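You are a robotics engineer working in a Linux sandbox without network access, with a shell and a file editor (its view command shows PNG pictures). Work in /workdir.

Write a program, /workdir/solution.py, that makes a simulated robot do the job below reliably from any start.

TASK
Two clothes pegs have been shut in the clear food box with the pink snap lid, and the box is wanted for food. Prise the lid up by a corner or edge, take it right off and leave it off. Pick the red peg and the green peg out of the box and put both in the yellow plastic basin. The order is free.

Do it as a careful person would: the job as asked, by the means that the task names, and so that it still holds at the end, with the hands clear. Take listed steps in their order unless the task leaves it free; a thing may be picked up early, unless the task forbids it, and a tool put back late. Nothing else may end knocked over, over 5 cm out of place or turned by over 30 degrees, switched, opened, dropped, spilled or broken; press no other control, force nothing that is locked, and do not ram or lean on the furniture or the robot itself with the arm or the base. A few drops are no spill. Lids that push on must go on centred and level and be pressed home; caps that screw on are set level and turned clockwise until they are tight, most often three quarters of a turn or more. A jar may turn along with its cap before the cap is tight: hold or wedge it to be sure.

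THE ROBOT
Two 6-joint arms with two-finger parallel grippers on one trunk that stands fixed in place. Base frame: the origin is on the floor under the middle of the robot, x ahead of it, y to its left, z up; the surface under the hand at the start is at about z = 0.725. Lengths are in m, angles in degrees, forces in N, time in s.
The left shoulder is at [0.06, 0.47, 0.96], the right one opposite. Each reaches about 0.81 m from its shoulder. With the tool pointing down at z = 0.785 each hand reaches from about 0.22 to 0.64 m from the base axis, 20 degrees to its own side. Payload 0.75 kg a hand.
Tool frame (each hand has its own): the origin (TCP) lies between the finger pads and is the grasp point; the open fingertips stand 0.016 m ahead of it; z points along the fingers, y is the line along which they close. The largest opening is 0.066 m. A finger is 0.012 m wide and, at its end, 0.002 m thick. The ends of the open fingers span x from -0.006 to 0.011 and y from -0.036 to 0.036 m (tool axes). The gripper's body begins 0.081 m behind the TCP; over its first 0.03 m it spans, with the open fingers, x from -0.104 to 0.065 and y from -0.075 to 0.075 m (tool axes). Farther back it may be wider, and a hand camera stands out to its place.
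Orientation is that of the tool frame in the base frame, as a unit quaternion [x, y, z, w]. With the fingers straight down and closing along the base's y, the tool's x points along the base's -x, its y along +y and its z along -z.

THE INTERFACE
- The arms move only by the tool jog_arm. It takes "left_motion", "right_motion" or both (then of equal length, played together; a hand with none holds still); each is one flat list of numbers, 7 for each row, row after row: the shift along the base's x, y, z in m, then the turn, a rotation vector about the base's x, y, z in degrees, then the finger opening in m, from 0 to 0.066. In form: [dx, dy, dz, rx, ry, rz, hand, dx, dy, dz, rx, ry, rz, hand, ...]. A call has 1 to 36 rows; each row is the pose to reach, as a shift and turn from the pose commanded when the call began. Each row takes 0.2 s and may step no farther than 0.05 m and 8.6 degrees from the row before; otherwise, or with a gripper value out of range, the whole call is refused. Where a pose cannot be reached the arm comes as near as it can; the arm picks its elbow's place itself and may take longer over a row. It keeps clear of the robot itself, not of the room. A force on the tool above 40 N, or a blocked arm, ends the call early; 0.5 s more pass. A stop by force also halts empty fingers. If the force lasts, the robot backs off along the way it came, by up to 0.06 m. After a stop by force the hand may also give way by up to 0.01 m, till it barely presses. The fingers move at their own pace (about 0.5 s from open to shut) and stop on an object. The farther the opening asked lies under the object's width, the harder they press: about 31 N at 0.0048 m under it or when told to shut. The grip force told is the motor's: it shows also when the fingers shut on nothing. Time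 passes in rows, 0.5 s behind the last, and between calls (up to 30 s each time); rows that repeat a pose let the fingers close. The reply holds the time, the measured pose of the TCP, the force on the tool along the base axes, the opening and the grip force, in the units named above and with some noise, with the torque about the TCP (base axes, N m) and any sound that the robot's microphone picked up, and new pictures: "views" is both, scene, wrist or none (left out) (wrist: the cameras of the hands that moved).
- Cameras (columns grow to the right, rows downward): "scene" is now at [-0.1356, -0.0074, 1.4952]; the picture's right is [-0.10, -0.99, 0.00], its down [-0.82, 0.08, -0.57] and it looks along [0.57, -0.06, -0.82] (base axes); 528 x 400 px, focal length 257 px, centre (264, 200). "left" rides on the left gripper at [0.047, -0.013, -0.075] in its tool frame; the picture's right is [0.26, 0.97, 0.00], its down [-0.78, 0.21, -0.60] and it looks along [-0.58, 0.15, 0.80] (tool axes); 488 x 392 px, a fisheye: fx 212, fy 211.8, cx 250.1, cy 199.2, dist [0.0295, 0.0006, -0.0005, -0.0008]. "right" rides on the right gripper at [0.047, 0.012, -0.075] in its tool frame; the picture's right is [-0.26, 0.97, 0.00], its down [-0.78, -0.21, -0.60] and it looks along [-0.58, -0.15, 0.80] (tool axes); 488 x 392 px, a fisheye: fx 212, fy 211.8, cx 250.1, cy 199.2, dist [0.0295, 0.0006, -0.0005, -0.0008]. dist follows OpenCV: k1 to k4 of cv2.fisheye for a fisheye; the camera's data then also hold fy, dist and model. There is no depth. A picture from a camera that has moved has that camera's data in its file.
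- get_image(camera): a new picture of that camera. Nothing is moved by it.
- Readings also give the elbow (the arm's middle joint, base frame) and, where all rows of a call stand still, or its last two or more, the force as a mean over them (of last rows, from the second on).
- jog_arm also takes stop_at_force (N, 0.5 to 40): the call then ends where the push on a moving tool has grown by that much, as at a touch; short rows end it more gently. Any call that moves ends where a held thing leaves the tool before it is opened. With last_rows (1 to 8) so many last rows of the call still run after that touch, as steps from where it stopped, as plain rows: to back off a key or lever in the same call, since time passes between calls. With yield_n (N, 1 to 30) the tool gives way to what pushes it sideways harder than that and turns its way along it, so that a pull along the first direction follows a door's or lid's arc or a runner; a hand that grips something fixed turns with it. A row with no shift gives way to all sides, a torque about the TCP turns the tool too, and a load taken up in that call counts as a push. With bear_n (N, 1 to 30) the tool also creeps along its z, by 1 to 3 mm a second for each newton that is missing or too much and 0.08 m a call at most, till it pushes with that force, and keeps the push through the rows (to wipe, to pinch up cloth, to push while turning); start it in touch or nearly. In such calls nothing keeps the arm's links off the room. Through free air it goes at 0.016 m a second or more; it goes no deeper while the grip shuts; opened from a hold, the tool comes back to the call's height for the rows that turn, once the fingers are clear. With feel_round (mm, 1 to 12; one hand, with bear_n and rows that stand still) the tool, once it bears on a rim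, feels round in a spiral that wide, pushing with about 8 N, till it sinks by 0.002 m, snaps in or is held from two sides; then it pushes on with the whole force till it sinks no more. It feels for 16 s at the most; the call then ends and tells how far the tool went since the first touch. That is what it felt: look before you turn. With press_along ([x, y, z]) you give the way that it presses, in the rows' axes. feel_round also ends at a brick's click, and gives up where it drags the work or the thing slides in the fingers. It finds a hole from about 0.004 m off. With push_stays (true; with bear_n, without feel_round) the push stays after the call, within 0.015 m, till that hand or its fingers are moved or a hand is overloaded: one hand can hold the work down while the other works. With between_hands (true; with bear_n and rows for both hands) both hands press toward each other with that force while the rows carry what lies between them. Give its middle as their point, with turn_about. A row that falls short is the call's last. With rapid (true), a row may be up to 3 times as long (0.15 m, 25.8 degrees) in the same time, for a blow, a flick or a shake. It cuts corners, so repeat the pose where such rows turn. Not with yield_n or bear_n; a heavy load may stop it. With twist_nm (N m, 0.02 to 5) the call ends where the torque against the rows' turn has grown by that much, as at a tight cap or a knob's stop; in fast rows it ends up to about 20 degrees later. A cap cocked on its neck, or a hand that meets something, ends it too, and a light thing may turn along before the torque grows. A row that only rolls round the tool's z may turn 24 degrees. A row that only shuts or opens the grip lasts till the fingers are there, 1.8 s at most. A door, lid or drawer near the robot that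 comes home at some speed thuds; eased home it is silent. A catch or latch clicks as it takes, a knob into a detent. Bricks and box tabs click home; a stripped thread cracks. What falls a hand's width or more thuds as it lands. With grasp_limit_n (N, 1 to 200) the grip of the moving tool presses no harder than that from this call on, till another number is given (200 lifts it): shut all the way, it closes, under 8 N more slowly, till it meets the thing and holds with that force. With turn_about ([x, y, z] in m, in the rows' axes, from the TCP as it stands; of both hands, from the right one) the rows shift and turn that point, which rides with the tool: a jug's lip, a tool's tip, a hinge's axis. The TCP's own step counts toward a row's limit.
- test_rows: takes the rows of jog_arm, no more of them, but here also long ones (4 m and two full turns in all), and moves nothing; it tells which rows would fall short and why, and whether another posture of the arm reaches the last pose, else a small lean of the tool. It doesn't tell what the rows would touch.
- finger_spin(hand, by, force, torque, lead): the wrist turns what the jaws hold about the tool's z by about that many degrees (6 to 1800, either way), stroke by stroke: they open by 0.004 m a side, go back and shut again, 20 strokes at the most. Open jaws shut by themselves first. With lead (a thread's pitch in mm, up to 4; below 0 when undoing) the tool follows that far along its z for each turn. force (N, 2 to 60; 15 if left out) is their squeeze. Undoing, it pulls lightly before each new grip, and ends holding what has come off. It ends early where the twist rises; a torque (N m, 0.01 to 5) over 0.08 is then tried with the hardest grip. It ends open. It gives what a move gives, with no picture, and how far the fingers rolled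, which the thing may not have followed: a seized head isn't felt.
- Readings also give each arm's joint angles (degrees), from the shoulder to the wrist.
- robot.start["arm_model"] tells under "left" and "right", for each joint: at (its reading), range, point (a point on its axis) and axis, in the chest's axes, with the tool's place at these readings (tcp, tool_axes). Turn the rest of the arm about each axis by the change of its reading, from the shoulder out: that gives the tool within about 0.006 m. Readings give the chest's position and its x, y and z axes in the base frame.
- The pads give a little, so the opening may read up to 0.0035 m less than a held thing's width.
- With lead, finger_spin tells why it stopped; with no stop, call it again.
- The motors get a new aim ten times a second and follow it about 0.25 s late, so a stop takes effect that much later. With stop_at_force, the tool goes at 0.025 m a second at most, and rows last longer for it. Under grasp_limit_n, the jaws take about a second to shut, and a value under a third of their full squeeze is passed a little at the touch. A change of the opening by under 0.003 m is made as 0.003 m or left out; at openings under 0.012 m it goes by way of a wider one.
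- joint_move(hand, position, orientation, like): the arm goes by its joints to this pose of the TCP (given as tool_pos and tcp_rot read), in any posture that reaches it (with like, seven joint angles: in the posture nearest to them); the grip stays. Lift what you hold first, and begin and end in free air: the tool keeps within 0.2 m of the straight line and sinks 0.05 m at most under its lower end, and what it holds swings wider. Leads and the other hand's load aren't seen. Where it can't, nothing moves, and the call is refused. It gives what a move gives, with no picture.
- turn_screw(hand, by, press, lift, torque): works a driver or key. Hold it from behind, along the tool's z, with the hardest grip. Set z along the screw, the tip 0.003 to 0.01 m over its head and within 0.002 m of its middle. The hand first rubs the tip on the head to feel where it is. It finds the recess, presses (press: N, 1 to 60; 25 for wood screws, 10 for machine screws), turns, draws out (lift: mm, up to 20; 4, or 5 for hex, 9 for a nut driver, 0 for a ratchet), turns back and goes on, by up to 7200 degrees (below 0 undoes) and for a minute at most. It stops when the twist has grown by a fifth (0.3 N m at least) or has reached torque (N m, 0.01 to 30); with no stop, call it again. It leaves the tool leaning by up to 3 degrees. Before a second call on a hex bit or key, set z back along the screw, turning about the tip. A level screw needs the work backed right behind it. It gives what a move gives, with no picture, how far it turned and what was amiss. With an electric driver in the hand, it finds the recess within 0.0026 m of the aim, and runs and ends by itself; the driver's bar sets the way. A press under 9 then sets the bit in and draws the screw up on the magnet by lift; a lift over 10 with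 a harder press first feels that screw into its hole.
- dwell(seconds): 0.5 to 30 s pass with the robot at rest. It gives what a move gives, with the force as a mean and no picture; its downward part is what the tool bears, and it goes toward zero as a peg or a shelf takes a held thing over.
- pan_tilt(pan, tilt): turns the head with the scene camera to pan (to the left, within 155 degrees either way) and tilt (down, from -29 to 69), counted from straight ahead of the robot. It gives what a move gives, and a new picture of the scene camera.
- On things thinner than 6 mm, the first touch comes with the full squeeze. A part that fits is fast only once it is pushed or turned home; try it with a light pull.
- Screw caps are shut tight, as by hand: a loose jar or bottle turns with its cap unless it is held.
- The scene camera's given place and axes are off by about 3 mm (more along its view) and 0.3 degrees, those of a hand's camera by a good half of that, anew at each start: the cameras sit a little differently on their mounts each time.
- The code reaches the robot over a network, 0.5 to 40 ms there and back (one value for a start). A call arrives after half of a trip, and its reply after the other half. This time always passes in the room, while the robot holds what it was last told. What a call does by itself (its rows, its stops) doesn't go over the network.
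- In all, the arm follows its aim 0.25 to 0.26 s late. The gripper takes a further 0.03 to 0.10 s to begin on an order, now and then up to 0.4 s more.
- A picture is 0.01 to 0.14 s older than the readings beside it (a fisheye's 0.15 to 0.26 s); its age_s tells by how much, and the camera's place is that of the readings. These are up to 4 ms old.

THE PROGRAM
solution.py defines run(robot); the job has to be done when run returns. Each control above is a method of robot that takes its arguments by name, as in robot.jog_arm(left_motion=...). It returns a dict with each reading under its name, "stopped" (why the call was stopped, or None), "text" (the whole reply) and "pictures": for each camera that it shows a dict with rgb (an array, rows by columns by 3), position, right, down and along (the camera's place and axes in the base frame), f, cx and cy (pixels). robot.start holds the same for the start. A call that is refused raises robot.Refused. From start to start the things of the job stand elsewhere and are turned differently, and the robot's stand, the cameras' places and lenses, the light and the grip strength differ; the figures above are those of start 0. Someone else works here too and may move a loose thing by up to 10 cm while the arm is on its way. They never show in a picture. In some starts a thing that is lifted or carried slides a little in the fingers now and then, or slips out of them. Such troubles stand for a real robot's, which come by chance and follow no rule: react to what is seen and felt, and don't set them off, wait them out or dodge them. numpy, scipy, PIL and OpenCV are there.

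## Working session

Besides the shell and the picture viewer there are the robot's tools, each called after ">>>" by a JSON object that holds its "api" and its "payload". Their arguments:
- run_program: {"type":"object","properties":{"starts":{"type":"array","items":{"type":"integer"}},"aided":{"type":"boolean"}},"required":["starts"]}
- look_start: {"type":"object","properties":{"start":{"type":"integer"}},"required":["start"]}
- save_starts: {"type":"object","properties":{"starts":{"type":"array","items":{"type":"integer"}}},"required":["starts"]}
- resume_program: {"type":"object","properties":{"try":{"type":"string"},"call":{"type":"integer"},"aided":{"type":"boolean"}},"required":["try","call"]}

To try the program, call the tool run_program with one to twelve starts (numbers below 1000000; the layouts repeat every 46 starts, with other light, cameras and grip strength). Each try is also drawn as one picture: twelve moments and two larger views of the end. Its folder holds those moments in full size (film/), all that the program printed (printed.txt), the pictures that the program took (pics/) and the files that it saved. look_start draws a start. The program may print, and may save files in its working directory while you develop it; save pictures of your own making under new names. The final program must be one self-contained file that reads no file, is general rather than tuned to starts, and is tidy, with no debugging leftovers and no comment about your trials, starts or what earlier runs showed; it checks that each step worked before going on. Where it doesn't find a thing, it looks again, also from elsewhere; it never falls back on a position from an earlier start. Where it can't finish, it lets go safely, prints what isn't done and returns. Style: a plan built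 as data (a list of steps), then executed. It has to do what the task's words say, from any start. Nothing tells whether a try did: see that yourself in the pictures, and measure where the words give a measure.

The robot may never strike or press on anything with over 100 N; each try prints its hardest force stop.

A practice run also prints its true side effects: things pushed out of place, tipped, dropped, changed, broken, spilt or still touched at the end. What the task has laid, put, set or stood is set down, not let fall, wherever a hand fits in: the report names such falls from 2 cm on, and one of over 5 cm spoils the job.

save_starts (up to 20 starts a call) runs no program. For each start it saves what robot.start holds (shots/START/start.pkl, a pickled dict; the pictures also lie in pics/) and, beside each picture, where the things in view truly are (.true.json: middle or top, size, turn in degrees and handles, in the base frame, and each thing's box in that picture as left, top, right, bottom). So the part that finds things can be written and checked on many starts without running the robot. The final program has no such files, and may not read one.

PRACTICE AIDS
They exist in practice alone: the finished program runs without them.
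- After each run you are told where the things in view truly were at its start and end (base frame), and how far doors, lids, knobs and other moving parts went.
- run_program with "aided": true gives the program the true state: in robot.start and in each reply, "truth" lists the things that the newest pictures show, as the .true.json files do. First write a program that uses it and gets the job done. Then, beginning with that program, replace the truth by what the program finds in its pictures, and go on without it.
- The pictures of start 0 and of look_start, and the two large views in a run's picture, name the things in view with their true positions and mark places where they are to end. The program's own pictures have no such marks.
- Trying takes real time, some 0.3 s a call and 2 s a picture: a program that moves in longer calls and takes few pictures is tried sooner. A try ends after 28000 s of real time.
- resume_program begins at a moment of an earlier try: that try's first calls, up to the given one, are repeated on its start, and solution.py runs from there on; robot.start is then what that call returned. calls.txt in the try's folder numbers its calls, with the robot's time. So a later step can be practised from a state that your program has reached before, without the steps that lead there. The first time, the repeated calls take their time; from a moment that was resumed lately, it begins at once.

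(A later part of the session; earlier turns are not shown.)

>>> {"api": "run_program", "payload": {"starts": [212,215,216,217,219,221,223,225,226,202,207,227], "aided": true}}

```text
start 212: the program ran to its end; ended at 215 s after 172 calls; force stops 0; side effects: none; picture: runs/088_start212/film.png
truly, at the start (base frame, m): food box middle [0.45, 0.236, 0.789], turned 90.0 degrees; plastic basin middle [0.455, -0.056, 0.751], turned -170.0 degrees; lid middle [0.45, 0.236, 0.816], turned 90.0 degrees; round chopping board middle [0.47, 0.236, 0.742], turned 90.0 degrees; clothes peg middle [0.651, 0.43, 0.73], turned 90.0 degrees; clothes peg jaw middle [0.651, 0.441, 0.73], turned to -0.0 degrees (shut 0.0, open 26.0)
truly, at the end (base frame, m): food box middle [0.458, 0.222, 0.789], turned 91.0 degrees; clothes peg middle [0.45, -0.079, 0.734], turned 85.0 degrees; plastic basin middle [0.452, -0.052, 0.751], turned -171.0 degrees; clothes peg middle [0.451, -0.05, 0.734], turned 87.0 degrees; lid middle [0.403, 0.49, 0.73], turned 96.0 degrees; tea cup middle [0.551, -0.569, 0.781], turned 90.0 degrees; tea cup middle [0.558, -0.645, 0.781], turned 90.0 degrees; tea cup middle [0.622, -0.648, 0.781], turned 90.0 degrees; garlic clove middle [0.535, -0.77, 0.732], turned 111.0 degrees; teapot lid middle [0.718, -0.616, 0.888], turned -120.0 degrees; garlic clove middle [0.576, -0.772, 0.732], turned 161.0 degrees; tea tray middle [0.665, -0.5, 0.742], turned 87.0 degrees; garlic clove middle [0.575, -0.806, 0.732], turned -174.0 degrees; stone pestle middle [0.634, -0.799, 0.8], turned 90.0 degrees; teapot middle [0.719, -0.613, 0.818], turned -120.0 degrees; round chopping board middle [0.47, 0.236, 0.742], turned 90.0 degrees
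truly, parts that move: clothes peg jaw turns from 0 (shut) to 26 (open) degrees: -0 at the start, -0 to -0 on the way, -0 at the end; clothes peg jaw turns from 0 (shut) to 26 (open) degrees: -0 at the start, -0 to -0 on the way, -0 at the end; clothes peg jaw turns from 0 (shut) to 26 (open) degrees: -0 at the start, -0 to -0 on the way, -0 at the end; clothes peg jaw turns from 0 (shut) to 26 (open) degrees: -0 at the start, -0 to -0 on the way, -0 at the end; clothes peg jaw turns from 0 (shut) to 26 (open) degrees: -0 at the start, -0 to -0 on the way, -0 at the end; clothes peg jaw turns from 0 (shut) to 26 (open) degrees: -0 at the start, -0 to -0 on the way, -0 at the end; clothes peg jaw turns from 0 (shut) to 26 (open) degrees: -0 at the start, -0 to -0 on the way, -0 at the end; clothes peg jaw turns from 0 (shut) to 26 (open) degrees: -0 at the start, -0 to -0 on the way, -0 at the end
Done: the lid is off and both pegs are in the basin.

start 215: the program ran to its end; ended at 348 s after 278 calls; force stops 0; side effects: none; picture: runs/088_start215/film.png
truly, at the start (base frame, m): food box middle [0.45, 0.224, 0.789], turned 90.0 degrees; plastic basin middle [0.441, -0.134, 0.751], turned 108.0 degrees; lid middle [0.45, 0.224, 0.816], turned 90.0 degrees; round chopping board middle [0.47, 0.224, 0.742], turned 90.0 degrees; clothes peg middle [0.651, 0.418, 0.73], turned 90.0 degrees; clothes peg jaw middle [0.651, 0.429, 0.73], turned to -0.0 degrees (shut 0.0, open 26.0)
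truly, at the end (base frame, m): food box middle [0.454, 0.207, 0.789], turned 91.0 degrees; clothes peg middle [0.462, -0.148, 0.738], turned -88.0 degrees; plastic basin middle [0.44, -0.141, 0.751], turned 108.0 degrees; clothes peg middle [0.44, -0.132, 0.734], turned 91.0 degrees; lid middle [0.42, 0.49, 0.73], turned 82.0 degrees; tea cup middle [0.552, -0.569, 0.781], turned 90.0 degrees; tea cup middle [0.558, -0.645, 0.781], turned 90.0 degrees; tea cup middle [0.623, -0.648, 0.781], turned 90.0 degrees; garlic clove middle [0.536, -0.77, 0.732], turned 111.0 degrees; teapot lid middle [0.718, -0.616, 0.888], turned -120.0 degrees; garlic clove middle [0.577, -0.772, 0.732], turned 161.0 degrees; tea tray middle [0.665, -0.5, 0.742], turned 87.0 degrees; garlic clove middle [0.575, -0.805, 0.732], turned -174.0 degrees; stone pestle middle [0.634, -0.799, 0.8], turned 90.0 degrees; teapot middle [0.72, -0.613, 0.818], turned -120.0 degrees
truly, parts that move: clothes peg jaw turns from 0 (shut) to 26 (open) degrees: -0 at the start, -0 to -0 on the way, -0 at the end; clothes peg jaw turns from 0 (shut) to 26 (open) degrees: -0 at the start, -0 to -0 on the way, -0 at the end; clothes peg jaw turns from 0 (shut) to 26 (open) degrees: -0 at the start, -0 to -0 on the way, -0 at the end; clothes peg jaw turns from 0 (shut) to 26 (open) degrees: -0 at the start, -0 to -0 on the way, -0 at the end; clothes peg jaw turns from 0 (shut) to 26 (open) degrees: -0 at the start, -0 to -0 on the way, -0 at the end; clothes peg jaw turns from 0 (shut) to 26 (open) degrees: -0 at the start, -0 to -0 on the way, -0 at the end; clothes peg jaw turns from 0 (shut) to 26 (open) degrees: -0 at the start, -0 to -0 on the way, -0 at the end; clothes peg jaw turns from 0 (shut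) to 26 (open) degrees: -0 at the start, -0 to -0 on the way, -0 at the end
take the lid off: the fingers did not get the loose lid
put the red peg in the basin: the left hand does not see the red peg where it was
Done: the lid is off and both pegs are in the basin.

start 216: the program ran to its end; ended at 217 s after 171 calls; force stops 0; side effects: none; picture: runs/088_start216/film.png
truly, at the start (base frame, m): food box middle [0.4, 0.223, 0.789], turned 90.0 degrees; plastic basin middle [0.402, -0.079, 0.751], turned 141.0 degrees; lid middle [0.4, 0.223, 0.816], turned 90.0 degrees; round chopping board middle [0.42, 0.223, 0.742], turned 90.0 degrees; clothes peg middle [0.601, 0.417, 0.73], turned 90.0 degrees; clothes peg jaw middle [0.601, 0.428, 0.73], turned to -0.0 degrees (shut 0.0, open 26.0)
truly, at the end (base frame, m): food box middle [0.403, 0.206, 0.789], turned 88.0 degrees; clothes peg middle [0.39, -0.085, 0.734], turned 87.0 degrees; plastic basin middle [0.395, -0.062, 0.751], turned 142.0 degrees; clothes peg middle [0.394, -0.057, 0.734], turned 90.0 degrees; tea cup middle [0.501, -0.569, 0.781], turned 90.0 degrees; lid middle [0.341, 0.472, 0.73], turned 89.0 degrees; tea cup middle [0.508, -0.645, 0.781], turned 90.0 degrees; tea cup middle [0.572, -0.648, 0.781], turned 90.0 degrees; teapot lid middle [0.668, -0.616, 0.888], turned -120.0 degrees; garlic clove middle [0.526, -0.772, 0.732], turned 161.0 degrees; tea tray middle [0.615, -0.5, 0.742], turned 87.0 degrees; teapot middle [0.669, -0.613, 0.818], turned -120.0 degrees; stone pestle middle [0.584, -0.799, 0.8], turned 90.0 degrees; clothes peg jaw middle [0.601, 0.428, 0.73], turned to -0.0 degrees (shut 0.0, open 26.0); clothes peg middle [0.601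, 0.417, 0.73], turned 90.0 degrees; round chopping board middle [0.42, 0.223, 0.742], turned 90.0 degrees
truly, parts that move: clothes peg jaw turns from 0 (shut) to 26 (open) degrees: -0 at the start, -0 to -0 on the way, -0 at the end; clothes peg jaw turns from 0 (shut) to 26 (open) degrees: -0 at the start, -0 to -0 on the way, -0 at the end; clothes peg jaw turns from 0 (shut) to 26 (open) degrees: -0 at the start, -0 to -0 on the way, -0 at the end; clothes peg jaw turns from 0 (shut) to 26 (open) degrees: -0 at the start, -0 to -0 on the way, -0 at the end; clothes peg jaw turns from 0 (shut) to 26 (open) degrees: -0 at the start, -0 to -0 on the way, -0 at the end; clothes peg jaw turns from 0 (shut) to 26 (open) degrees: -0 at the start, -0 to -0 on the way, -0 at the end; clothes peg jaw turns from 0 (shut) to 26 (open) degrees: -0 at the start, -0 to -0 on the way, -0 at the end; clothes peg jaw turns from 0 (shut) to 26 (open) degrees: -0 at the start, -0 to -0 on the way, -0 at the end
Done: the lid is off and both pegs are in the basin.

start 217: the program ran to its end; ended at 322 s after 261 calls; force stops 0; side effects: none; picture: runs/088_start217/film.png
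truly, at the start (base frame, m): food box middle [0.47, 0.1, 0.789], turned 90.0 degrees; plastic basin middle [0.619, -0.163, 0.751], turned -105.0 degrees; lid middle [0.47, 0.1, 0.816], turned 90.0 degrees; round chopping board middle [0.49, 0.1, 0.742], turned 90.0 degrees
truly, at the end (base frame, m): food box middle [0.481, 0.09, 0.789], turned 90.0 degrees; clothes peg middle [0.607, -0.192, 0.734], turned 89.0 degrees; plastic basin middle [0.611, -0.176, 0.751], turned -106.0 degrees; tea cup middle [0.501, -0.569, 0.781], turned 90.0 degrees; tea cup middle [0.508, -0.645, 0.781], turned 90.0 degrees; tea cup middle [0.572, -0.648, 0.781], turned 90.0 degrees; lid middle [0.371, 0.323, 0.73], turned 95.0 degrees; teapot lid middle [0.668, -0.616, 0.888], turned -120.0 degrees; tea tray middle [0.615, -0.5, 0.742], turned 87.0 degrees; teapot middle [0.669, -0.613, 0.818], turned -120.0 degrees; stone pestle middle [0.584, -0.799, 0.8], turned 90.0 degrees
truly, parts that move: clothes peg jaw turns from 0 (shut) to 26 (open) degrees: -0 at the start, -0 to -0 on the way, -0 at the end; clothes peg jaw turns from 0 (shut) to 26 (open) degrees: -0 at the start, -0 to -0 on the way, -0 at the end; clothes peg jaw turns from 0 (shut) to 26 (open) degrees: -0 at the start, -0 to -0 on the way, -0 at the end; clothes peg jaw turns from 0 (shut) to 26 (open) degrees: -0 at the start, -0 to -0 on the way, -0 at the end; clothes peg jaw turns from 0 (shut) to 26 (open) degrees: -0 at the start, -0 to -0 on the way, -0 at the end; clothes peg jaw turns from 0 (shut) to 26 (open) degrees: -0 at the start, -0 to -0 on the way, -0 at the end; clothes peg jaw turns from 0 (shut) to 26 (open) degrees: -0 at the start, -0 to -0 on the way, -0 at the end; clothes peg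 jaw turns from 0 (shut) to 26 (open) degrees: -0 at the start, -0 to -0 on the way, -0 at the end
Done: the lid is off and both pegs are in the basin.

start 219: the program ran to its end; ended at 316 s after 260 calls; force stops 0; side effects: none; picture: runs/088_start219/film.png
truly, at the start (base frame, m): food box middle [0.49, 0.1, 0.789], turned 90.0 degrees; plastic basin middle [0.483, -0.178, 0.751], turned 26.0 degrees; lid middle [0.49, 0.1, 0.816], turned 90.0 degrees; round chopping board middle [0.51, 0.1, 0.742], turned 90.0 degrees; clothes peg middle [0.691, 0.294, 0.73], turned 90.0 degrees; clothes peg jaw middle [0.691, 0.305, 0.73], turned to -0.0 degrees (shut 0.0, open 26.0)
truly, at the end (base frame, m): food box middle [0.493, 0.085, 0.789], turned 89.0 degrees; clothes peg middle [0.471, -0.193, 0.734], turned 88.0 degrees; plastic basin middle [0.481, -0.178, 0.751], turned 26.0 degrees; clothes peg middle [0.474, -0.168, 0.734], turned 89.0 degrees; tea cup middle [0.451, -0.569, 0.781], turned 90.0 degrees; tea cup middle [0.458, -0.645, 0.781], turned 90.0 degrees; tea cup middle [0.522, -0.648, 0.781], turned 90.0 degrees; teapot lid middle [0.618, -0.616, 0.888], turned -120.0 degrees; garlic clove middle [0.435, -0.77, 0.732], turned 111.0 degrees; teapot middle [0.619, -0.613, 0.818], turned -120.0 degrees; tea tray middle [0.565, -0.5, 0.742], turned 87.0 degrees; garlic clove middle [0.476, -0.772, 0.732], turned 161.0 degrees; garlic clove middle [0.434, -0.804, 0.732], turned 136.0 degrees; lid middle [0.359, 0.315, 0.73], turned 93.0 degrees; stone pestle middle [0.534, -0.799, 0.8], turned 90.0 degrees
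truly, parts that move: clothes peg jaw turns from 0 (shut) to 26 (open) degrees: -0 at the start, -0 to -0 on the way, -0 at the end; clothes peg jaw turns from 0 (shut) to 26 (open) degrees: -0 at the start, -0 to -0 on the way, -0 at the end; clothes peg jaw turns from 0 (shut) to 26 (open) degrees: -0 at the start, -0 to -0 on the way, -0 at the end; clothes peg jaw turns from 0 (shut) to 26 (open) degrees: -0 at the start, -0 to -0 on the way, -0 at the end; clothes peg jaw turns from 0 (shut) to 26 (open) degrees: -0 at the start, -0 to -0 on the way, -0 at the end; clothes peg jaw turns from 0 (shut) to 26 (open) degrees: -0 at the start, -0 to -0 on the way, -0 at the end; clothes peg jaw turns from 0 (shut) to 26 (open) degrees: -0 at the start, -0 to -0 on the way, -0 at the end; clothes peg jaw turns from 0 (shut) to 26 (open) degrees: -0 at the start, -0 to -0 on the way, -0 at the end
Done: the lid is off and both pegs are in the basin.

start 221: the program ran to its end; ended at 307 s after 253 calls; force stops 0; side effects: none; picture: runs/088_start221/film.png
truly, at the start (base frame, m): food box middle [0.462, 0.1, 0.789], turned 90.0 degrees; plastic basin middle [0.393, -0.144, 0.751], turned 68.0 degrees; lid middle [0.462, 0.1, 0.816], turned 90.0 degrees; round chopping board middle [0.482, 0.1, 0.742], turned 90.0 degrees; clothes peg middle [0.663, 0.294, 0.73], turned 90.0 degrees; clothes peg jaw middle [0.663, 0.305, 0.73], turned to -0.0 degrees (shut 0.0, open 26.0)
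truly, at the end (base frame, m): food box middle [0.465, 0.081, 0.789], turned 88.0 degrees; clothes peg middle [0.383, -0.162, 0.734], turned 85.0 degrees; plastic basin middle [0.393, -0.145, 0.751], turned 68.0 degrees; clothes peg middle [0.387, -0.136, 0.734], turned 86.0 degrees; tea cup middle [0.451, -0.569, 0.781], turned 90.0 degrees; tea cup middle [0.458, -0.645, 0.781], turned 90.0 degrees; tea cup middle [0.522, -0.648, 0.781], turned 90.0 degrees; teapot lid middle [0.618, -0.616, 0.888], turned -120.0 degrees; tea tray middle [0.565, -0.5, 0.742], turned 87.0 degrees; teapot middle [0.619, -0.613, 0.818], turned -120.0 degrees; garlic clove middle [0.434, -0.804, 0.732], turned 136.0 degrees; lid middle [0.311, 0.31, 0.73], turned 88.0 degrees; stone pestle middle [0.534, -0.799, 0.8], turned 90.0 degrees; garlic clove middle [0.475, -0.806, 0.732], turned -174.0 degrees
truly, parts that move: clothes peg jaw turns from 0 (shut) to 26 (open) degrees: -0 at the start, -0 to -0 on the way, -0 at the end; clothes peg jaw turns from 0 (shut) to 26 (open) degrees: -0 at the start, -0 to -0 on the way, -0 at the end; clothes peg jaw turns from 0 (shut) to 26 (open) degrees: -0 at the start, -0 to -0 on the way, -0 at the end; clothes peg jaw turns from 0 (shut) to 26 (open) degrees: -0 at the start, -0 to -0 on the way, -0 at the end; clothes peg jaw turns from 0 (shut) to 26 (open) degrees: -0 at the start, -0 to -0 on the way, -0 at the end; clothes peg jaw turns from 0 (shut) to 26 (open) degrees: -0 at the start, -0 to -0 on the way, -0 at the end; clothes peg jaw turns from 0 (shut) to 26 (open) degrees: -0 at the start, -0 to -0 on the way, -0 at the end; clothes peg jaw turns from 0 (shut) to 26 (open) degrees: -0 at the start, -0 to -0 on the way, -0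 at the end
Done: the lid is off and both pegs are in the basin.

start 223: the program ran to its end; ended at 313 s after 255 calls; force stops 0; side effects: none; picture: runs/088_start223/film.png
truly, at the start (base frame, m): food box middle [0.437, 0.15, 0.789], turned 90.0 degrees; plastic basin middle [0.472, -0.133, 0.751], turned 26.0 degrees; lid middle [0.437, 0.15, 0.816], turned 90.0 degrees; round chopping board middle [0.457, 0.15, 0.742], turned 90.0 degrees; clothes peg middle [0.638, 0.344, 0.73], turned 90.0 degrees; clothes peg jaw middle [0.638, 0.355, 0.73], turned to -0.0 degrees (shut 0.0, open 26.0)
truly, at the end (base frame, m): food box middle [0.445, 0.132, 0.789], turned 89.0 degrees; clothes peg middle [0.459, -0.152, 0.734], turned 90.0 degrees; plastic basin middle [0.469, -0.137, 0.751], turned 26.0 degrees; clothes peg middle [0.462, -0.127, 0.734], turned 91.0 degrees; tea cup middle [0.501, -0.519, 0.781], turned 90.0 degrees; tea cup middle [0.508, -0.595, 0.781], turned 90.0 degrees; lid middle [0.387, 0.388, 0.73], turned 93.0 degrees; tea cup middle [0.572, -0.598, 0.781], turned 90.0 degrees; garlic clove middle [0.485, -0.72, 0.732], turned 111.0 degrees; garlic clove middle [0.484, -0.754, 0.732], turned 136.0 degrees; garlic clove middle [0.526, -0.722, 0.732], turned 161.0 degrees; teapot lid middle [0.668, -0.566, 0.888], turned -120.0 degrees; stone pestle middle [0.584, -0.749, 0.8], turned 90.0 degrees; garlic clove middle [0.525, -0.756, 0.732], turned -174.0 degrees; teapot middle [0.669, -0.563, 0.818], turned -120.0 degrees; tea tray middle [0.615, -0.45, 0.742], turned 87.0 degrees
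truly, parts that move: clothes peg jaw turns from 0 (shut) to 26 (open) degrees: -0 at the start, -0 to -0 on the way, -0 at the end; clothes peg jaw turns from 0 (shut) to 26 (open) degrees: -0 at the start, -0 to -0 on the way, -0 at the end; clothes peg jaw turns from 0 (shut) to 26 (open) degrees: -0 at the start, -0 to -0 on the way, -0 at the end; clothes peg jaw turns from 0 (shut) to 26 (open) degrees: -0 at the start, -0 to -0 on the way, -0 at the end; clothes peg jaw turns from 0 (shut) to 26 (open) degrees: -0 at the start, -0 to -0 on the way, -0 at the end; clothes peg jaw turns from 0 (shut) to 26 (open) degrees: -0 at the start, -0 to -0 on the way, -0 at the end; clothes peg jaw turns from 0 (shut) to 26 (open) degrees: -0 at the start, -0 to -0 on the way, -0 at the end; clothes peg jaw turns from 0 (shut) to 26 (open) degrees: -0 at the start, -0 to -0 on the way, -0 at the end
Done: the lid is off and both pegs are in the basin.

start 225: the program ran to its end; ended at 128 s after 91 calls; force stops 0; side effects: none; picture: runs/088_start225/film.png
truly, at the start (base frame, m): food box middle [0.486, 0.1, 0.789], turned 90.0 degrees; plastic basin middle [0.499, -0.193, 0.751], turned 169.0 degrees; lid middle [0.486, 0.1, 0.816], turned 90.0 degrees; round chopping board middle [0.506, 0.1, 0.742], turned 90.0 degrees; clothes peg middle [0.687, 0.294, 0.73], turned 90.0 degrees; clothes peg jaw middle [0.687, 0.305, 0.73], turned to -0.0 degrees (shut 0.0, open 26.0)
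truly, at the end (base frame, m): food box middle [0.486, 0.104, 0.789], turned 91.0 degrees; plastic basin middle [0.499, -0.193, 0.751], turned 169.0 degrees; clothes peg middle [0.501, 0.118, 0.769], turned 91.0 degrees; tea cup middle [0.452, -0.569, 0.781], turned 90.0 degrees; tea cup middle [0.458, -0.645, 0.781], turned 90.0 degrees; tea cup middle [0.523, -0.648, 0.781], turned 90.0 degrees; teapot lid middle [0.618, -0.616, 0.888], turned -120.0 degrees; tea tray middle [0.565, -0.5, 0.742], turned 87.0 degrees; teapot middle [0.62, -0.613, 0.818], turned -120.0 degrees; garlic clove middle [0.434, -0.804, 0.732], turned 136.0 degrees; stone pestle middle [0.534, -0.799, 0.8], turned 90.0 degrees
truly, parts that move: clothes peg jaw turns from 0 (shut) to 26 (open) degrees: -0 at the start, -0 to -0 on the way, -0 at the end; clothes peg jaw turns from 0 (shut) to 26 (open) degrees: -0 at the start, -0 to -0 on the way, -0 at the end; clothes peg jaw turns from 0 (shut) to 26 (open) degrees: -0 at the start, -0 to -0 on the way, -0 at the end; clothes peg jaw turns from 0 (shut) to 26 (open) degrees: -0 at the start, -0 to -0 on the way, -0 at the end; clothes peg jaw turns from 0 (shut) to 26 (open) degrees: -0 at the start, -0 to -0 on the way, -0 at the end; clothes peg jaw turns from 0 (shut) to 26 (open) degrees: -0 at the start, -0 to -0 on the way, -0 at the end; clothes peg jaw turns from 0 (shut) to 26 (open) degrees: -0 at the start, -0 to -0 on the way, -0 at the end; clothes peg jaw turns from 0 (shut) to 26 (open) degrees: -0 at the start, -0 to -0 on the way, -0 at the end
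take the lid off: the left hand does not see the lid where it was
take the lid off: the left hand does not see the lid where it was
take the lid off: the left hand does not see the lid where it was
take the lid off: the left hand does not see the lid where it was
take the lid off: the left hand does not see the lid where it was
take the lid off: the left hand does not see the lid where it was
Not done: take the lid off; put the green peg in the basin; put the red peg in the basin; check the basin; clear the hands

start 226: the program ran to its end; ended at 206 s after 164 calls; force stops 0; side effects: none; picture: runs/088_start226/film.png
truly, at the start (base frame, m): food box middle [0.45, 0.163, 0.789], turned 90.0 degrees; plastic basin middle [0.394, -0.124, 0.751], turned -143.0 degrees; lid middle [0.45, 0.163, 0.816], turned 90.0 degrees; round chopping board middle [0.47, 0.163, 0.742], turned 90.0 degrees; clothes peg middle [0.651, 0.357, 0.73], turned 90.0 degrees
truly, at the end (base frame, m): food box middle [0.461, 0.145, 0.789], turned 87.0 degrees; clothes peg middle [0.389, -0.133, 0.734], turned 85.0 degrees; plastic basin middle [0.389, -0.116, 0.751], turned -146.0 degrees; clothes peg middle [0.393, -0.099, 0.734], turned 94.0 degrees; lid middle [0.425, 0.423, 0.73], turned 94.0 degrees; tea cup middle [0.551, -0.619, 0.781], turned 90.0 degrees; tea cup middle [0.558, -0.695, 0.781], turned 90.0 degrees; tea cup middle [0.622, -0.698, 0.781], turned 90.0 degrees; teapot lid middle [0.718, -0.666, 0.888], turned -120.0 degrees; tea tray middle [0.665, -0.55, 0.742], turned 87.0 degrees; garlic clove middle [0.534, -0.854, 0.732], turned 136.0 degrees
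truly, parts that move: clothes peg jaw turns from 0 (shut) to 26 (open) degrees: -0 at the start, -0 to -0 on the way, -0 at the end; clothes peg jaw turns from 0 (shut) to 26 (open) degrees: -0 at the start, -0 to -0 on the way, -0 at the end; clothes peg jaw turns from 0 (shut) to 26 (open) degrees: -0 at the start, -0 to -0 on the way, -0 at the end; clothes peg jaw turns from 0 (shut) to 26 (open) degrees: -0 at the start, -0 to -0 on the way, -0 at the end; clothes peg jaw turns from 0 (shut) to 26 (open) degrees: -0 at the start, -0 to -0 on the way, -0 at the end; clothes peg jaw turns from 0 (shut) to 26 (open) degrees: -0 at the start, -0 to -0 on the way, -0 at the end; clothes peg jaw turns from 0 (shut) to 26 (open) degrees: -0 at the start, -0 to -0 on the way, -0 at the end; clothes peg jaw turns from 0 (shut) to 26 (open) degrees: -0 at the start, -0 to -0 on the way, -0 at the end
Done: the lid is off and both pegs are in the basin.

start 202: the program ran to its end; ended at 331 s after 268 calls; force stops 0; side effects: none; picture: runs/088_start202/film.png
truly, at the start (base frame, m): food box middle [0.554, 0.1, 0.789], turned 90.0 degrees; plastic basin middle [0.521, -0.196, 0.751], turned -13.0 degrees; lid middle [0.554, 0.1, 0.816], turned 90.0 degrees; round chopping board middle [0.574, 0.1, 0.742], turned 90.0 degrees
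truly, at the end (base frame, m): food box middle [0.556, 0.076, 0.789], turned 91.0 degrees; clothes peg middle [0.508, -0.218, 0.734], turned 93.0 degrees; plastic basin middle [0.514, -0.201, 0.751], turned -12.0 degrees; clothes peg middle [0.51, -0.187, 0.734], turned 101.0 degrees; tea cup middle [0.551, -0.569, 0.781], turned 90.0 degrees; tea cup middle [0.558, -0.645, 0.781], turned 90.0 degrees; tea cup middle [0.622, -0.648, 0.781], turned 90.0 degrees; lid middle [0.457, 0.323, 0.73], turned 93.0 degrees; garlic clove middle [0.535, -0.77, 0.732], turned 111.0 degrees; teapot lid middle [0.718, -0.616, 0.888], turned -120.0 degrees; garlic clove middle [0.576, -0.772, 0.732], turned 161.0 degrees; tea tray middle [0.665, -0.5, 0.742], turned 87.0 degrees; garlic clove middle [0.575, -0.806, 0.732], turned -174.0 degrees; stone pestle middle [0.634, -0.799, 0.8], turned 90.0 degrees; teapot middle [0.719, -0.613, 0.818], turned -120.0 degrees
truly, parts that move: clothes peg jaw turns from 0 (shut) to 26 (open) degrees: -0 at the start, -0 to -0 on the way, -0 at the end; clothes peg jaw turns from 0 (shut) to 26 (open) degrees: -0 at the start, -0 to -0 on the way, -0 at the end; clothes peg jaw turns from 0 (shut) to 26 (open) degrees: -0 at the start, -0 to -0 on the way, -0 at the end; clothes peg jaw turns from 0 (shut) to 26 (open) degrees: -0 at the start, -0 to -0 on the way, -0 at the end; clothes peg jaw turns from 0 (shut) to 26 (open) degrees: -0 at the start, -0 to -0 on the way, -0 at the end; clothes peg jaw turns from 0 (shut) to 26 (open) degrees: -0 at the start, -0 to -0 on the way, -0 at the end; clothes peg jaw turns from 0 (shut) to 26 (open) degrees: -0 at the start, -0 to -0 on the way, -0 at the end; clothes peg jaw turns from 0 (shut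) to 26 (open) degrees: -0 at the start, -0 to -0 on the way, -0 at the end
Done: the lid is off and both pegs are in the basin.

start 207: the program ran to its end; ended at 335 s after 276 calls; force stops 0; side effects: none; picture: runs/088_start207/film.png
truly, at the start (base frame, m): food box middle [0.582, 0.1, 0.789], turned 90.0 degrees; plastic basin middle [0.651, -0.167, 0.751], turned 65.0 degrees; lid middle [0.582, 0.1, 0.816], turned 90.0 degrees; round chopping board middle [0.602, 0.1, 0.742], turned 90.0 degrees
truly, at the end (base frame, m): food box middle [0.584, 0.096, 0.789], turned 96.0 degrees; clothes peg middle [0.65, -0.178, 0.734], turned 100.0 degrees; plastic basin middle [0.651, -0.165, 0.751], turned 64.0 degrees; tea cup middle [0.551, -0.569, 0.781], turned 90.0 degrees; tea cup middle [0.558, -0.645, 0.781], turned 90.0 degrees; tea cup middle [0.622, -0.648, 0.781], turned 90.0 degrees; lid middle [0.455, 0.311, 0.73], turned 91.0 degrees; teapot lid middle [0.718, -0.616, 0.888], turned -120.0 degrees; garlic clove middle [0.576, -0.772, 0.732], turned 161.0 degrees; tea tray middle [0.665, -0.5, 0.742], turned 87.0 degrees; stone pestle middle [0.634, -0.799, 0.8], turned 90.0 degrees; teapot middle [0.719, -0.613, 0.818], turned -120.0 degrees
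truly, parts that move: clothes peg jaw turns from 0 (shut) to 26 (open) degrees: -0 at the start, -0 to -0 on the way, -0 at the end; clothes peg jaw turns from 0 (shut) to 26 (open) degrees: -0 at the start, -0 to -0 on the way, -0 at the end; clothes peg jaw turns from 0 (shut) to 26 (open) degrees: -0 at the start, -0 to -0 on the way, -0 at the end; clothes peg jaw turns from 0 (shut) to 26 (open) degrees: -0 at the start, -0 to -0 on the way, -0 at the end; clothes peg jaw turns from 0 (shut) to 26 (open) degrees: -0 at the start, -0 to -0 on the way, -0 at the end; clothes peg jaw turns from 0 (shut) to 26 (open) degrees: -0 at the start, -0 to -0 on the way, -0 at the end; clothes peg jaw turns from 0 (shut) to 26 (open) degrees: -0 at the start, -0 to -0 on the way, -0 at the end; clothes peg jaw turns from 0 (shut) to 26 (open) degrees: -0 at the start, -0 to -0 on the way, -0 at the end
Done: the lid is off and both pegs are in the basin.

start 227: the program ran to its end; ended at 314 s after 257 calls; force stops 0; side effects: none; picture: runs/088_start227/film.png
truly, at the start (base frame, m): food box middle [0.508, 0.05, 0.789], turned 90.0 degrees; plastic basin middle [0.675, -0.225, 0.751], turned -137.0 degrees; lid middle [0.508, 0.05, 0.816], turned 90.0 degrees; round chopping board middle [0.528, 0.05, 0.742], turned 90.0 degrees
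truly, at the end (base frame, m): food box middle [0.499, 0.054, 0.789], turned 90.0 degrees; clothes peg middle [0.665, -0.254, 0.734], turned 83.0 degrees; plastic basin middle [0.672, -0.237, 0.751], turned -142.0 degrees; tea cup middle [0.501, -0.619, 0.781], turned 90.0 degrees; tea cup middle [0.508, -0.695, 0.781], turned 90.0 degrees; tea cup middle [0.572, -0.698, 0.781], turned 90.0 degrees; teapot lid middle [0.668, -0.666, 0.888], turned -120.0 degrees; tea tray middle [0.615, -0.55, 0.742], turned 87.0 degrees; lid middle [0.399, 0.268, 0.73], turned 95.0 degrees; teapot middle [0.669, -0.663, 0.818], turned -120.0 degrees
truly, parts that move: clothes peg jaw turns from 0 (shut) to 26 (open) degrees: -0 at the start, -0 to -0 on the way, -0 at the end; clothes peg jaw turns from 0 (shut) to 26 (open) degrees: -0 at the start, -0 to -0 on the way, -0 at the end; clothes peg jaw turns from 0 (shut) to 26 (open) degrees: -0 at the start, -0 to -0 on the way, -0 at the end; clothes peg jaw turns from 0 (shut) to 26 (open) degrees: -0 at the start, -0 to -0 on the way, -0 at the end; clothes peg jaw turns from 0 (shut) to 26 (open) degrees: -0 at the start, -0 to -0 on the way, -0 at the end; clothes peg jaw turns from 0 (shut) to 26 (open) degrees: -0 at the start, -0 to -0 on the way, -0 at the end; clothes peg jaw turns from 0 (shut) to 26 (open) degrees: -0 at the start, -0 to -0 on the way, -0 at the end; clothes peg jaw turns from 0 (shut) to 26 (open) degrees: -0 at the start, -0 to -0 on the way, -0 at the end
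Done: the lid is off and both pegs are in the basin.
```

```bash
cd /workdir; cat runs/088_start225/log.txt | cut -c1-220 | tail -120; ls runs/088_start225 runs/088_start225/pics | head -100
```

```text
[15.6] swing<travel r JM -> [425, -43, 930] F [-11, -10, 3] 0.066 q [38, 22, 101, 72, 35, 156]  
[16.7] travel<begin r [29, 34, -19] -> [453, -11, 909] F [-12, -12, 3] 0.066 q   
[17.7] look<see_lid r [0, 0, 0] -> [454, -10, 910] F [-13, -12, 3] 0.066 q   
  PIC #2 right box [486, 100, 789] 90 0 | basin [499, -193, 751] 169 0 | lid [486, 100, 816] 90 0 | peg [687, 294, 730] 90 0
   FIND #2 lid ([481, 104, 813], [-0.2, 0.6, -0.9], 'moved', [-2, 13, -4]) 0.0
[19.1] prise_lid<<module> r [20, 36, -60] -> [475, 25, 850] F [-13, -13, 5] 0.066 q   
[20.1] look<see_lid r [0, 0, 0] -> [475, 26, 849] F [-13, -12, 5] 0.066 q   
  PIC #3 right box [486, 100, 789] 90 0 | basin [499, -193, 751] 169 0 | lid [486, 100, 816] 90 0 | peg [687, 294, 730] 90 0
   FIND #3 lid ([481, 107, 814], [-0.4, 0.5, -1.0], 'moved', [-1, 2, 0]) 0.1
[21.8] prise_lid<<module> r [-2, 16, -37] -> [473, 41, 812] F [-13, -13, 8] 0.066 q   
[22.7] prise_lid<<module> r [1, 13, 1] -> [473, 55, 812] F [-13, -15, 7] 0.066 q   
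[23.7] look<see_lid l [0, 0, 0] -> [471, 234, 890] F [0, 0, 5] 0.0086 q   
  PIC #4 left box [486, 104, 789] 90 0 | peg [477, 98, 769] 90 0 | basin [499, -193, 751] 169 0 | peg [502, 118, 769] 90 0 | lid [486, 104, 816] 90 0 | peg [687, 294, 730] 90 0
   FIND #4 lid ([442, 83, 795], [3.9, -0.9, -7.6], 'moved', [-41, -9, -22]) 0.1
[25.5] prise_lid<<module> l [-9, -43, -39] -> [459, 191, 848] F [-11, 4, 7] 0.0086 q   
[26.5] look<see_lid l [0, 0, 0] -> [459, 190, 848] F [-10, 4, 7] 0.0086 q   
  PIC #5 left box [486, 104, 789] 90 0 | peg [477, 98, 769] 90 0 | basin [499, -193, 751] 169 0 | peg [502, 118, 769] 90 0 | lid [486, 104, 816] 90 0 | peg [687, 294, 730] 90 0
   FIND #5 lid ([445, 77, 798], [3.0, -0.8, -8.8], 'moved', [4, -6, 4]) 0.1
[28.6] prise_lid<<module> l [7, -18, -64] -> [465, 172, 783] F [-9, 5, 9] 0.0086 q   
[29.6] prise_lid<<module> l [2, 2, 1] -> [468, 172, 785] F [-4, 1, 5] 0.0086 q   
[30.7] prise_lid<<module> l [-4, -20, -2] -> [463, 154, 784] F [-11, 6, 8] 0.0086 q   
[32.3] jog_both<clamp_box l [-2, -4, 4] -> [464, 154, 783] F [-2, 6, 0] 0.0083 q   
[32.3] jog_both<clamp_box r [-5, 5, 5] -> [474, 57, 812] F [-2, -6, 2] 0.066 q   
[33.9] jog_both<clamp_box l [-3, -5, 1] -> [465, 153, 783] F [-4, 9, 1] 0.0083 q   
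[33.9] jog_both<clamp_box r [-5, 5, 4] -> [474, 57, 812] F [5, -4, 1] 0.066 q   
[35.4] jog_both<clamp_box l [-5, -7, 2] -> [465, 153, 782] F [-5, 15, 4] 0.0083 q   
[35.4] jog_both<clamp_box r [-7, 8, 7] -> [474, 57, 811] F [2, -13, -1] 0.066 q   
[37.0] jog_both<clamp_box l [-6, -9, 3] -> [466, 153, 783] F [-3, 22, 0] 0.0079 q   
[37.0] jog_both<clamp_box r [-9, 8, 4] -> [474, 57, 811] F [6, -17, 1] 0.066 q   
[38.5] jog_both<clamp_box l [-3, -5, 2] -> [467, 153, 783] F [-3, 27, -1] 0.0079 q   
[38.5] jog_both<clamp_box r [0, 0, 0] -> [474, 57, 811] F [5, -18, 1] 0.066 q   
  CLAMP 25 [[-3.0, 27.0, -1.0], [5.0, -18.0, 1.0]]
[40.1] grip<prise_lid l [0, 0, 0] -> [469, 153, 786] F [-1, 25, 0] 0.0205 q  pop 
[41.7] grip<prise_lid l [0, 0, 0] -> [471, 153, 789] F [-1, 25, 3] 0.0274 q   
[43.2] jog_both<prise_lid l [19, 29, -12] -> [466, 154, 784] F [-8, 4, 8] 0.0294 q   
[43.2] jog_both<prise_lid r [25, -25, -20] -> [476, 56, 810] F [-15, -14, 6] 0.066 q   
[44.3] slide<prise_lid r [2, -15, 17] -> [473, 42, 805] F [15, 16, -12] 0.066 q   
[45.3] slide<prise_lid r [3, -1, 5] -> [476, 41, 810] F [15, 15, -11] 0.066 q   
[46.8] grip<prise_lid l [0, 0, 0] -> [466, 153, 784] F [-4, 2, 6] 0.0086 q   
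[48.4] slide<prise_lid l [5, 31, 15] -> [467, 182, 786] F [10, -5, -13] 0.0086 q   
[49.9] prise_lid<<module> r [-7, -41, 29] -> [470, 1, 844] F [15, 14, -8] 0.066 q   
[51.6] travel<park l [-1, 0, 157] -> [470, 183, 939] F [-3, 3, -8] 0.0086 q   
[54.9] swing<travel l JM -> [319, 571, 968] F [13, 5, 2] 0.0086 q [-21, -12, 118, 0, 75, -21]  
[55.9] travel<park l [-3, -1, 10] -> [316, 569, 977] F [12, 6, 2] 0.0086 q   
[57.5] travel<park r [-39, -45, 94] -> [436, -40, 942] F [14, 12, -5] 0.066 q   
[60.5] swing<travel r JM -> [319, -569, 967] F [13, -4, 1] 0.066 q [-21, -12, 118, 0, 75, -21]  
[61.5] travel<park r [-3, -1, 11] -> [317, -572, 977] F [14, -6, 0] 0.066 q   
  PIC #6 scene box [486, 104, 789] 91 0 | peg [477, 97, 769] 91 0 | basin [499, -193, 751] 169 0 | peg [501, 118, 769] 91 0
   FIND #6 basin ([491, -198, 778], [-5.8, 0.7, 159.6], 'moved', [-9, -198, 2]) 0.1
   FIND #6 lid ([484, 95, 817], [0.5, -1.2, -0.1], 'moved', [-16, 95, 1]) 0.1
[65.4] swing<travel l JM -> [480, 227, 936] F [-15, 1, 4] 0.0086 q [4, 31, 104, 85, 79, 136]  
[66.7] travel<begin l [3, -2, -58] -> [482, 224, 881] F [-15, 3, 6] 0.0317 q   
[67.7] look<see_lid l [0, 0, 0] -> [482, 224, 880] F [-14, 2, 5] 0.0317 q   
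  PIC #7 left box [486, 104, 789] 91 0 | basin [499, -193, 751] 169 0 | peg [501, 118, 769] 91 0 | lid [486, 103, 817] 90 0 | peg [687, 294, 730] 90 0
   FIND #7 lid None 0.1
take the lid off: the left hand does not see the lid where it was
[69.0] travel<park l [-2, 0, 75] -> [484, 223, 943] F [15, -1, -7] 0.0317 q   
[71.7] swing<travel l JM -> [318, 569, 968] F [13, 4, 3] 0.0317 q [-21, -12, 118, 0, 76, -21]  
[72.6] travel<park l [-2, 0, 10] -> [316, 571, 977] F [13, 4, 4] 0.0317 q   
  PIC #8 scene box [486, 104, 789] 91 0 | basin [499, -193, 751] 169 0 | peg [501, 118, 769] 91 0
   FIND #8 basin ([491, -198, 778], [-5.8, 0.6, 158.2], 'moved', [-9, -198, 2]) 0.1
   FIND #8 lid ([484, 95, 817], [0.5, -1.2, -0.1], 'moved', [-16, 95, 1]) 0.0
[76.6] swing<travel l JM -> [480, 227, 937] F [-16, 2, 4] 0.0317 q [4, 30, 104, 85, 79, 136]  
[77.7] travel<begin l [3, -2, -59] -> [482, 224, 880] F [-14, 2, 5] 0.0317 q   
[78.7] look<see_lid l [0, 0, 0] -> [482, 223, 879] F [-14, 3, 6] 0.0317 q   
  PIC #9 left box [486, 104, 789] 91 0 | basin [499, -193, 751] 169 0 | peg [501, 118, 769] 91 0 | lid [486, 103, 817] 90 0 | peg [687, 294, 730] 90 0
   FIND #9 lid None 0.1
take the lid off: the left hand does not see the lid where it was
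[80.1] travel<park l [-2, 0, 76] -> [484, 223, 943] F [12, -2, -8] 0.0317 q   
[82.9] swing<travel l JM -> [317, 569, 968] F [14, 4, 4] 0.0317 q [-21, -12, 118, 0, 76, -21]  
[83.8] travel<park l [-1, 1, 10] -> [317, 570, 978] F [13, 3, 5] 0.0317 q   
  PIC #10 scene box [486, 104, 789] 91 0 | basin [499, -193, 751] 169 0 | peg [501, 118, 769] 91 0
   FIND #10 basin ([491, -198, 778], [-5.9, 0.9, 163.8], 'moved', [-9, -198, 2]) 0.1
   FIND #10 lid ([484, 95, 817], [0.5, -1.2, 0.2], 'moved', [-16, 95, 1]) 0.1
[87.8] swing<travel l JM -> [480, 226, 937] F [-12, 0, 4] 0.0317 q [4, 30, 104, 85, 79, 136]  
[88.9] travel<begin l [3, -2, -58] -> [481, 224, 879] F [-14, 2, 5] 0.0317 q   
[89.9] look<see_lid l [0, 0, 0] -> [481, 224, 878] F [-14, 2, 5] 0.0317 q   
  PIC #11 left box [486, 104, 789] 91 0 | basin [499, -193, 751] 169 0 | peg [501, 118, 769] 91 0 | lid [486, 103, 817] 90 0 | peg [687, 294, 730] 90 0
   FIND #11 lid None 0.1
take the lid off: the left hand does not see the lid where it was
[91.1] travel<park l [-3, 0, 77] -> [483, 223, 941] F [15, -2, -6] 0.0317 q   
[93.9] swing<travel l JM -> [318, 569, 968] F [13, 4, 3] 0.0317 q [-21, -12, 118, 0, 76, -21]  
[94.8] travel<park l [-2, 0, 10] -> [316, 571, 976] F [12, 4, 5] 0.0317 q   
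  PIC #12 scene box [486, 104, 789] 91 0 | basin [499, -193, 751] 169 0 | peg [501, 118, 769] 91 0
   FIND #12 basin ([491, -198, 778], [-5.9, 0.9, 164.1], 'moved', [-9, -198, 2]) 0.0
   FIND #12 lid ([484, 95, 817], [0.4, -1.4, -0.1], 'moved', [-16, 95, 1]) 0.0
[98.7] swing<travel l JM -> [480, 226, 936] F [-15, 1, 3] 0.0317 q [4, 31, 104, 85, 79, 135]  
[99.8] travel<begin l [3, -2, -58] -> [480, 225, 880] F [-13, 3, 6] 0.0317 q   
[100.8] look<see_lid l [0, 0, 0] -> [481, 225, 880] F [-14, 2, 6] 0.0317 q   
  PIC #13 left box [486, 104, 789] 91 0 | basin [499, -193, 751] 169 0 | peg [501, 118, 769] 91 0 | lid [486, 103, 817] 90 0 | peg [687, 294, 730] 90 0
   FIND #13 lid None 0.1
take the lid off: the left hand does not see the lid where it was
[102.1] travel<park l [-2, 0, 76] -> [484, 223, 941] F [13, 0, -8] 0.0317 q   
[104.8] swing<travel l JM -> [317, 569, 968] F [14, 4, 3] 0.0317 q [-21, -12, 118, 0, 76, -21]  
[105.7] travel<park l [-1, 0, 10] -> [316, 571, 977] F [13, 4, 4] 0.0317 q   
  PIC #14 scene box [486, 104, 789] 91 0 | basin [499, -193, 751] 169 0 | peg [501, 118, 769] 91 0
   FIND #14 basin ([491, -198, 778], [-6.0, 0.9, 164.3], 'moved', [-9, -198, 2]) 0.1
   FIND #14 lid ([484, 95, 817], [0.4, -1.3, 0.1], 'moved', [-16, 95, 1]) 0.1
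[109.7] swing<travel l JM -> [480, 227, 936] F [-13, 2, 3] 0.0317 q [4, 30, 104, 85, 79, 136]  
[110.8] travel<begin l [3, -2, -58] -> [481, 224, 879] F [-14, 3, 6] 0.0317 q   
[111.8] look<see_lid l [0, 0, 0] -> [482, 224, 879] F [-14, 2, 7] 0.0317 q   
  PIC #15 left box [486, 104, 789] 91 0 | basin [499, -193, 751] 169 0 | peg [501, 118, 769] 91 0 | lid [486, 103, 817] 90 0 | peg [687, 294, 730] 90 0
   FIND #15 lid None 0.1
take the lid off: the left hand does not see the lid where it was
[113.1] travel<park l [-2, 0, 76] -> [485, 223, 941] F [11, -1, -7] 0.0317 q   
[115.8] swing<travel l JM -> [318, 569, 968] F [14, 4, 3] 0.0317 q [-21, -12, 118, 0, 76, -21]  
[116.8] travel<park l [-2, 1, 10] -> [316, 570, 977] F [13, 4, 4] 0.0317 q   
  PIC #16 scene box [486, 104, 789] 91 0 | basin [499, -193, 751] 169 0 | peg [501, 118, 769] 91 0
   FIND #16 basin ([491, -198, 778], [-5.8, 0.7, 159.6], 'moved', [-9, -198, 2]) 0.1
   FIND #16 lid ([484, 95, 817], [0.4, -1.2, -0.0], 'moved', [-16, 95, 1]) 0.1
[120.8] swing<travel l JM -> [480, 226, 936] F [-15, 2, 4] 0.0317 q [4, 30, 104, 85, 79, 136]  
[122.0] travel<begin l [3, -2, -58] -> [481, 224, 881] F [-14, 3, 7] 0.0317 q   
[122.9] look<see_lid l [0, 0, 0] -> [481, 224, 880] F [-14, 2, 7] 0.0317 q   
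  PIC #17 left box [486, 104, 789] 91 0 | basin [499, -193, 751] 169 0 | peg [501, 118, 769] 91 0 | lid [486, 103, 817] 90 0 | peg [687, 294, 730] 90 0
   FIND #17 lid None 0.1
take the lid off: the left hand does not see the lid where it was
[124.2] travel<park l [-2, 0, 75] -> [484, 223, 940] F [5, -1, -8] 0.0317 q   
[127.0] swing<travel l JM -> [318, 569, 967] F [14, 4, 4] 0.0317 q [-21, -12, 118, 0, 76, -21]  
[127.9] travel<park l [-2, 0, 10] -> [316, 570, 977] F [12, 6, 4] 0.0317 q   
Not done: take the lid off; put the green peg in the basin; put the red peg in the basin; check the basin; clear the hands
runs/088_start225:
calls.txt
film
film.png
finds.pkl
log.txt
p01.pkl
p02.pkl
p03.pkl
p04.pkl
p05.pkl
p06.pkl
p07.pkl
p08.pkl
p09.pkl
p10.pkl
p11.pkl
p12.pkl
p13.pkl
p14.pkl
p15.pkl
p16.pkl
p17.pkl
pics
printed.txt
solution.py

runs/088_start225/pics:
000_left.json
000_left.png
000_right.json
000_right.png
000_scene.json
000_scene.png
006_scene.json
006_scene.png
014_right.json
014_right.png
017_right.json
017_right.png
022_left.json
022_left.png
025_left.json
025_left.png
054_scene.json
054_scene.png
059_left.json
059_left.png
063_scene.json
063_scene.png
067_left.json
067_left.png
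073_scene.json
073_scene.png
078_left.json
078_left.png
082_scene.json
082_scene.png
086_left.json
086_left.png
091_scene.json
091_scene.png
095_left.json
095_left.png
100_scene.json
100_scene.png
104_left.json
104_left.png
```

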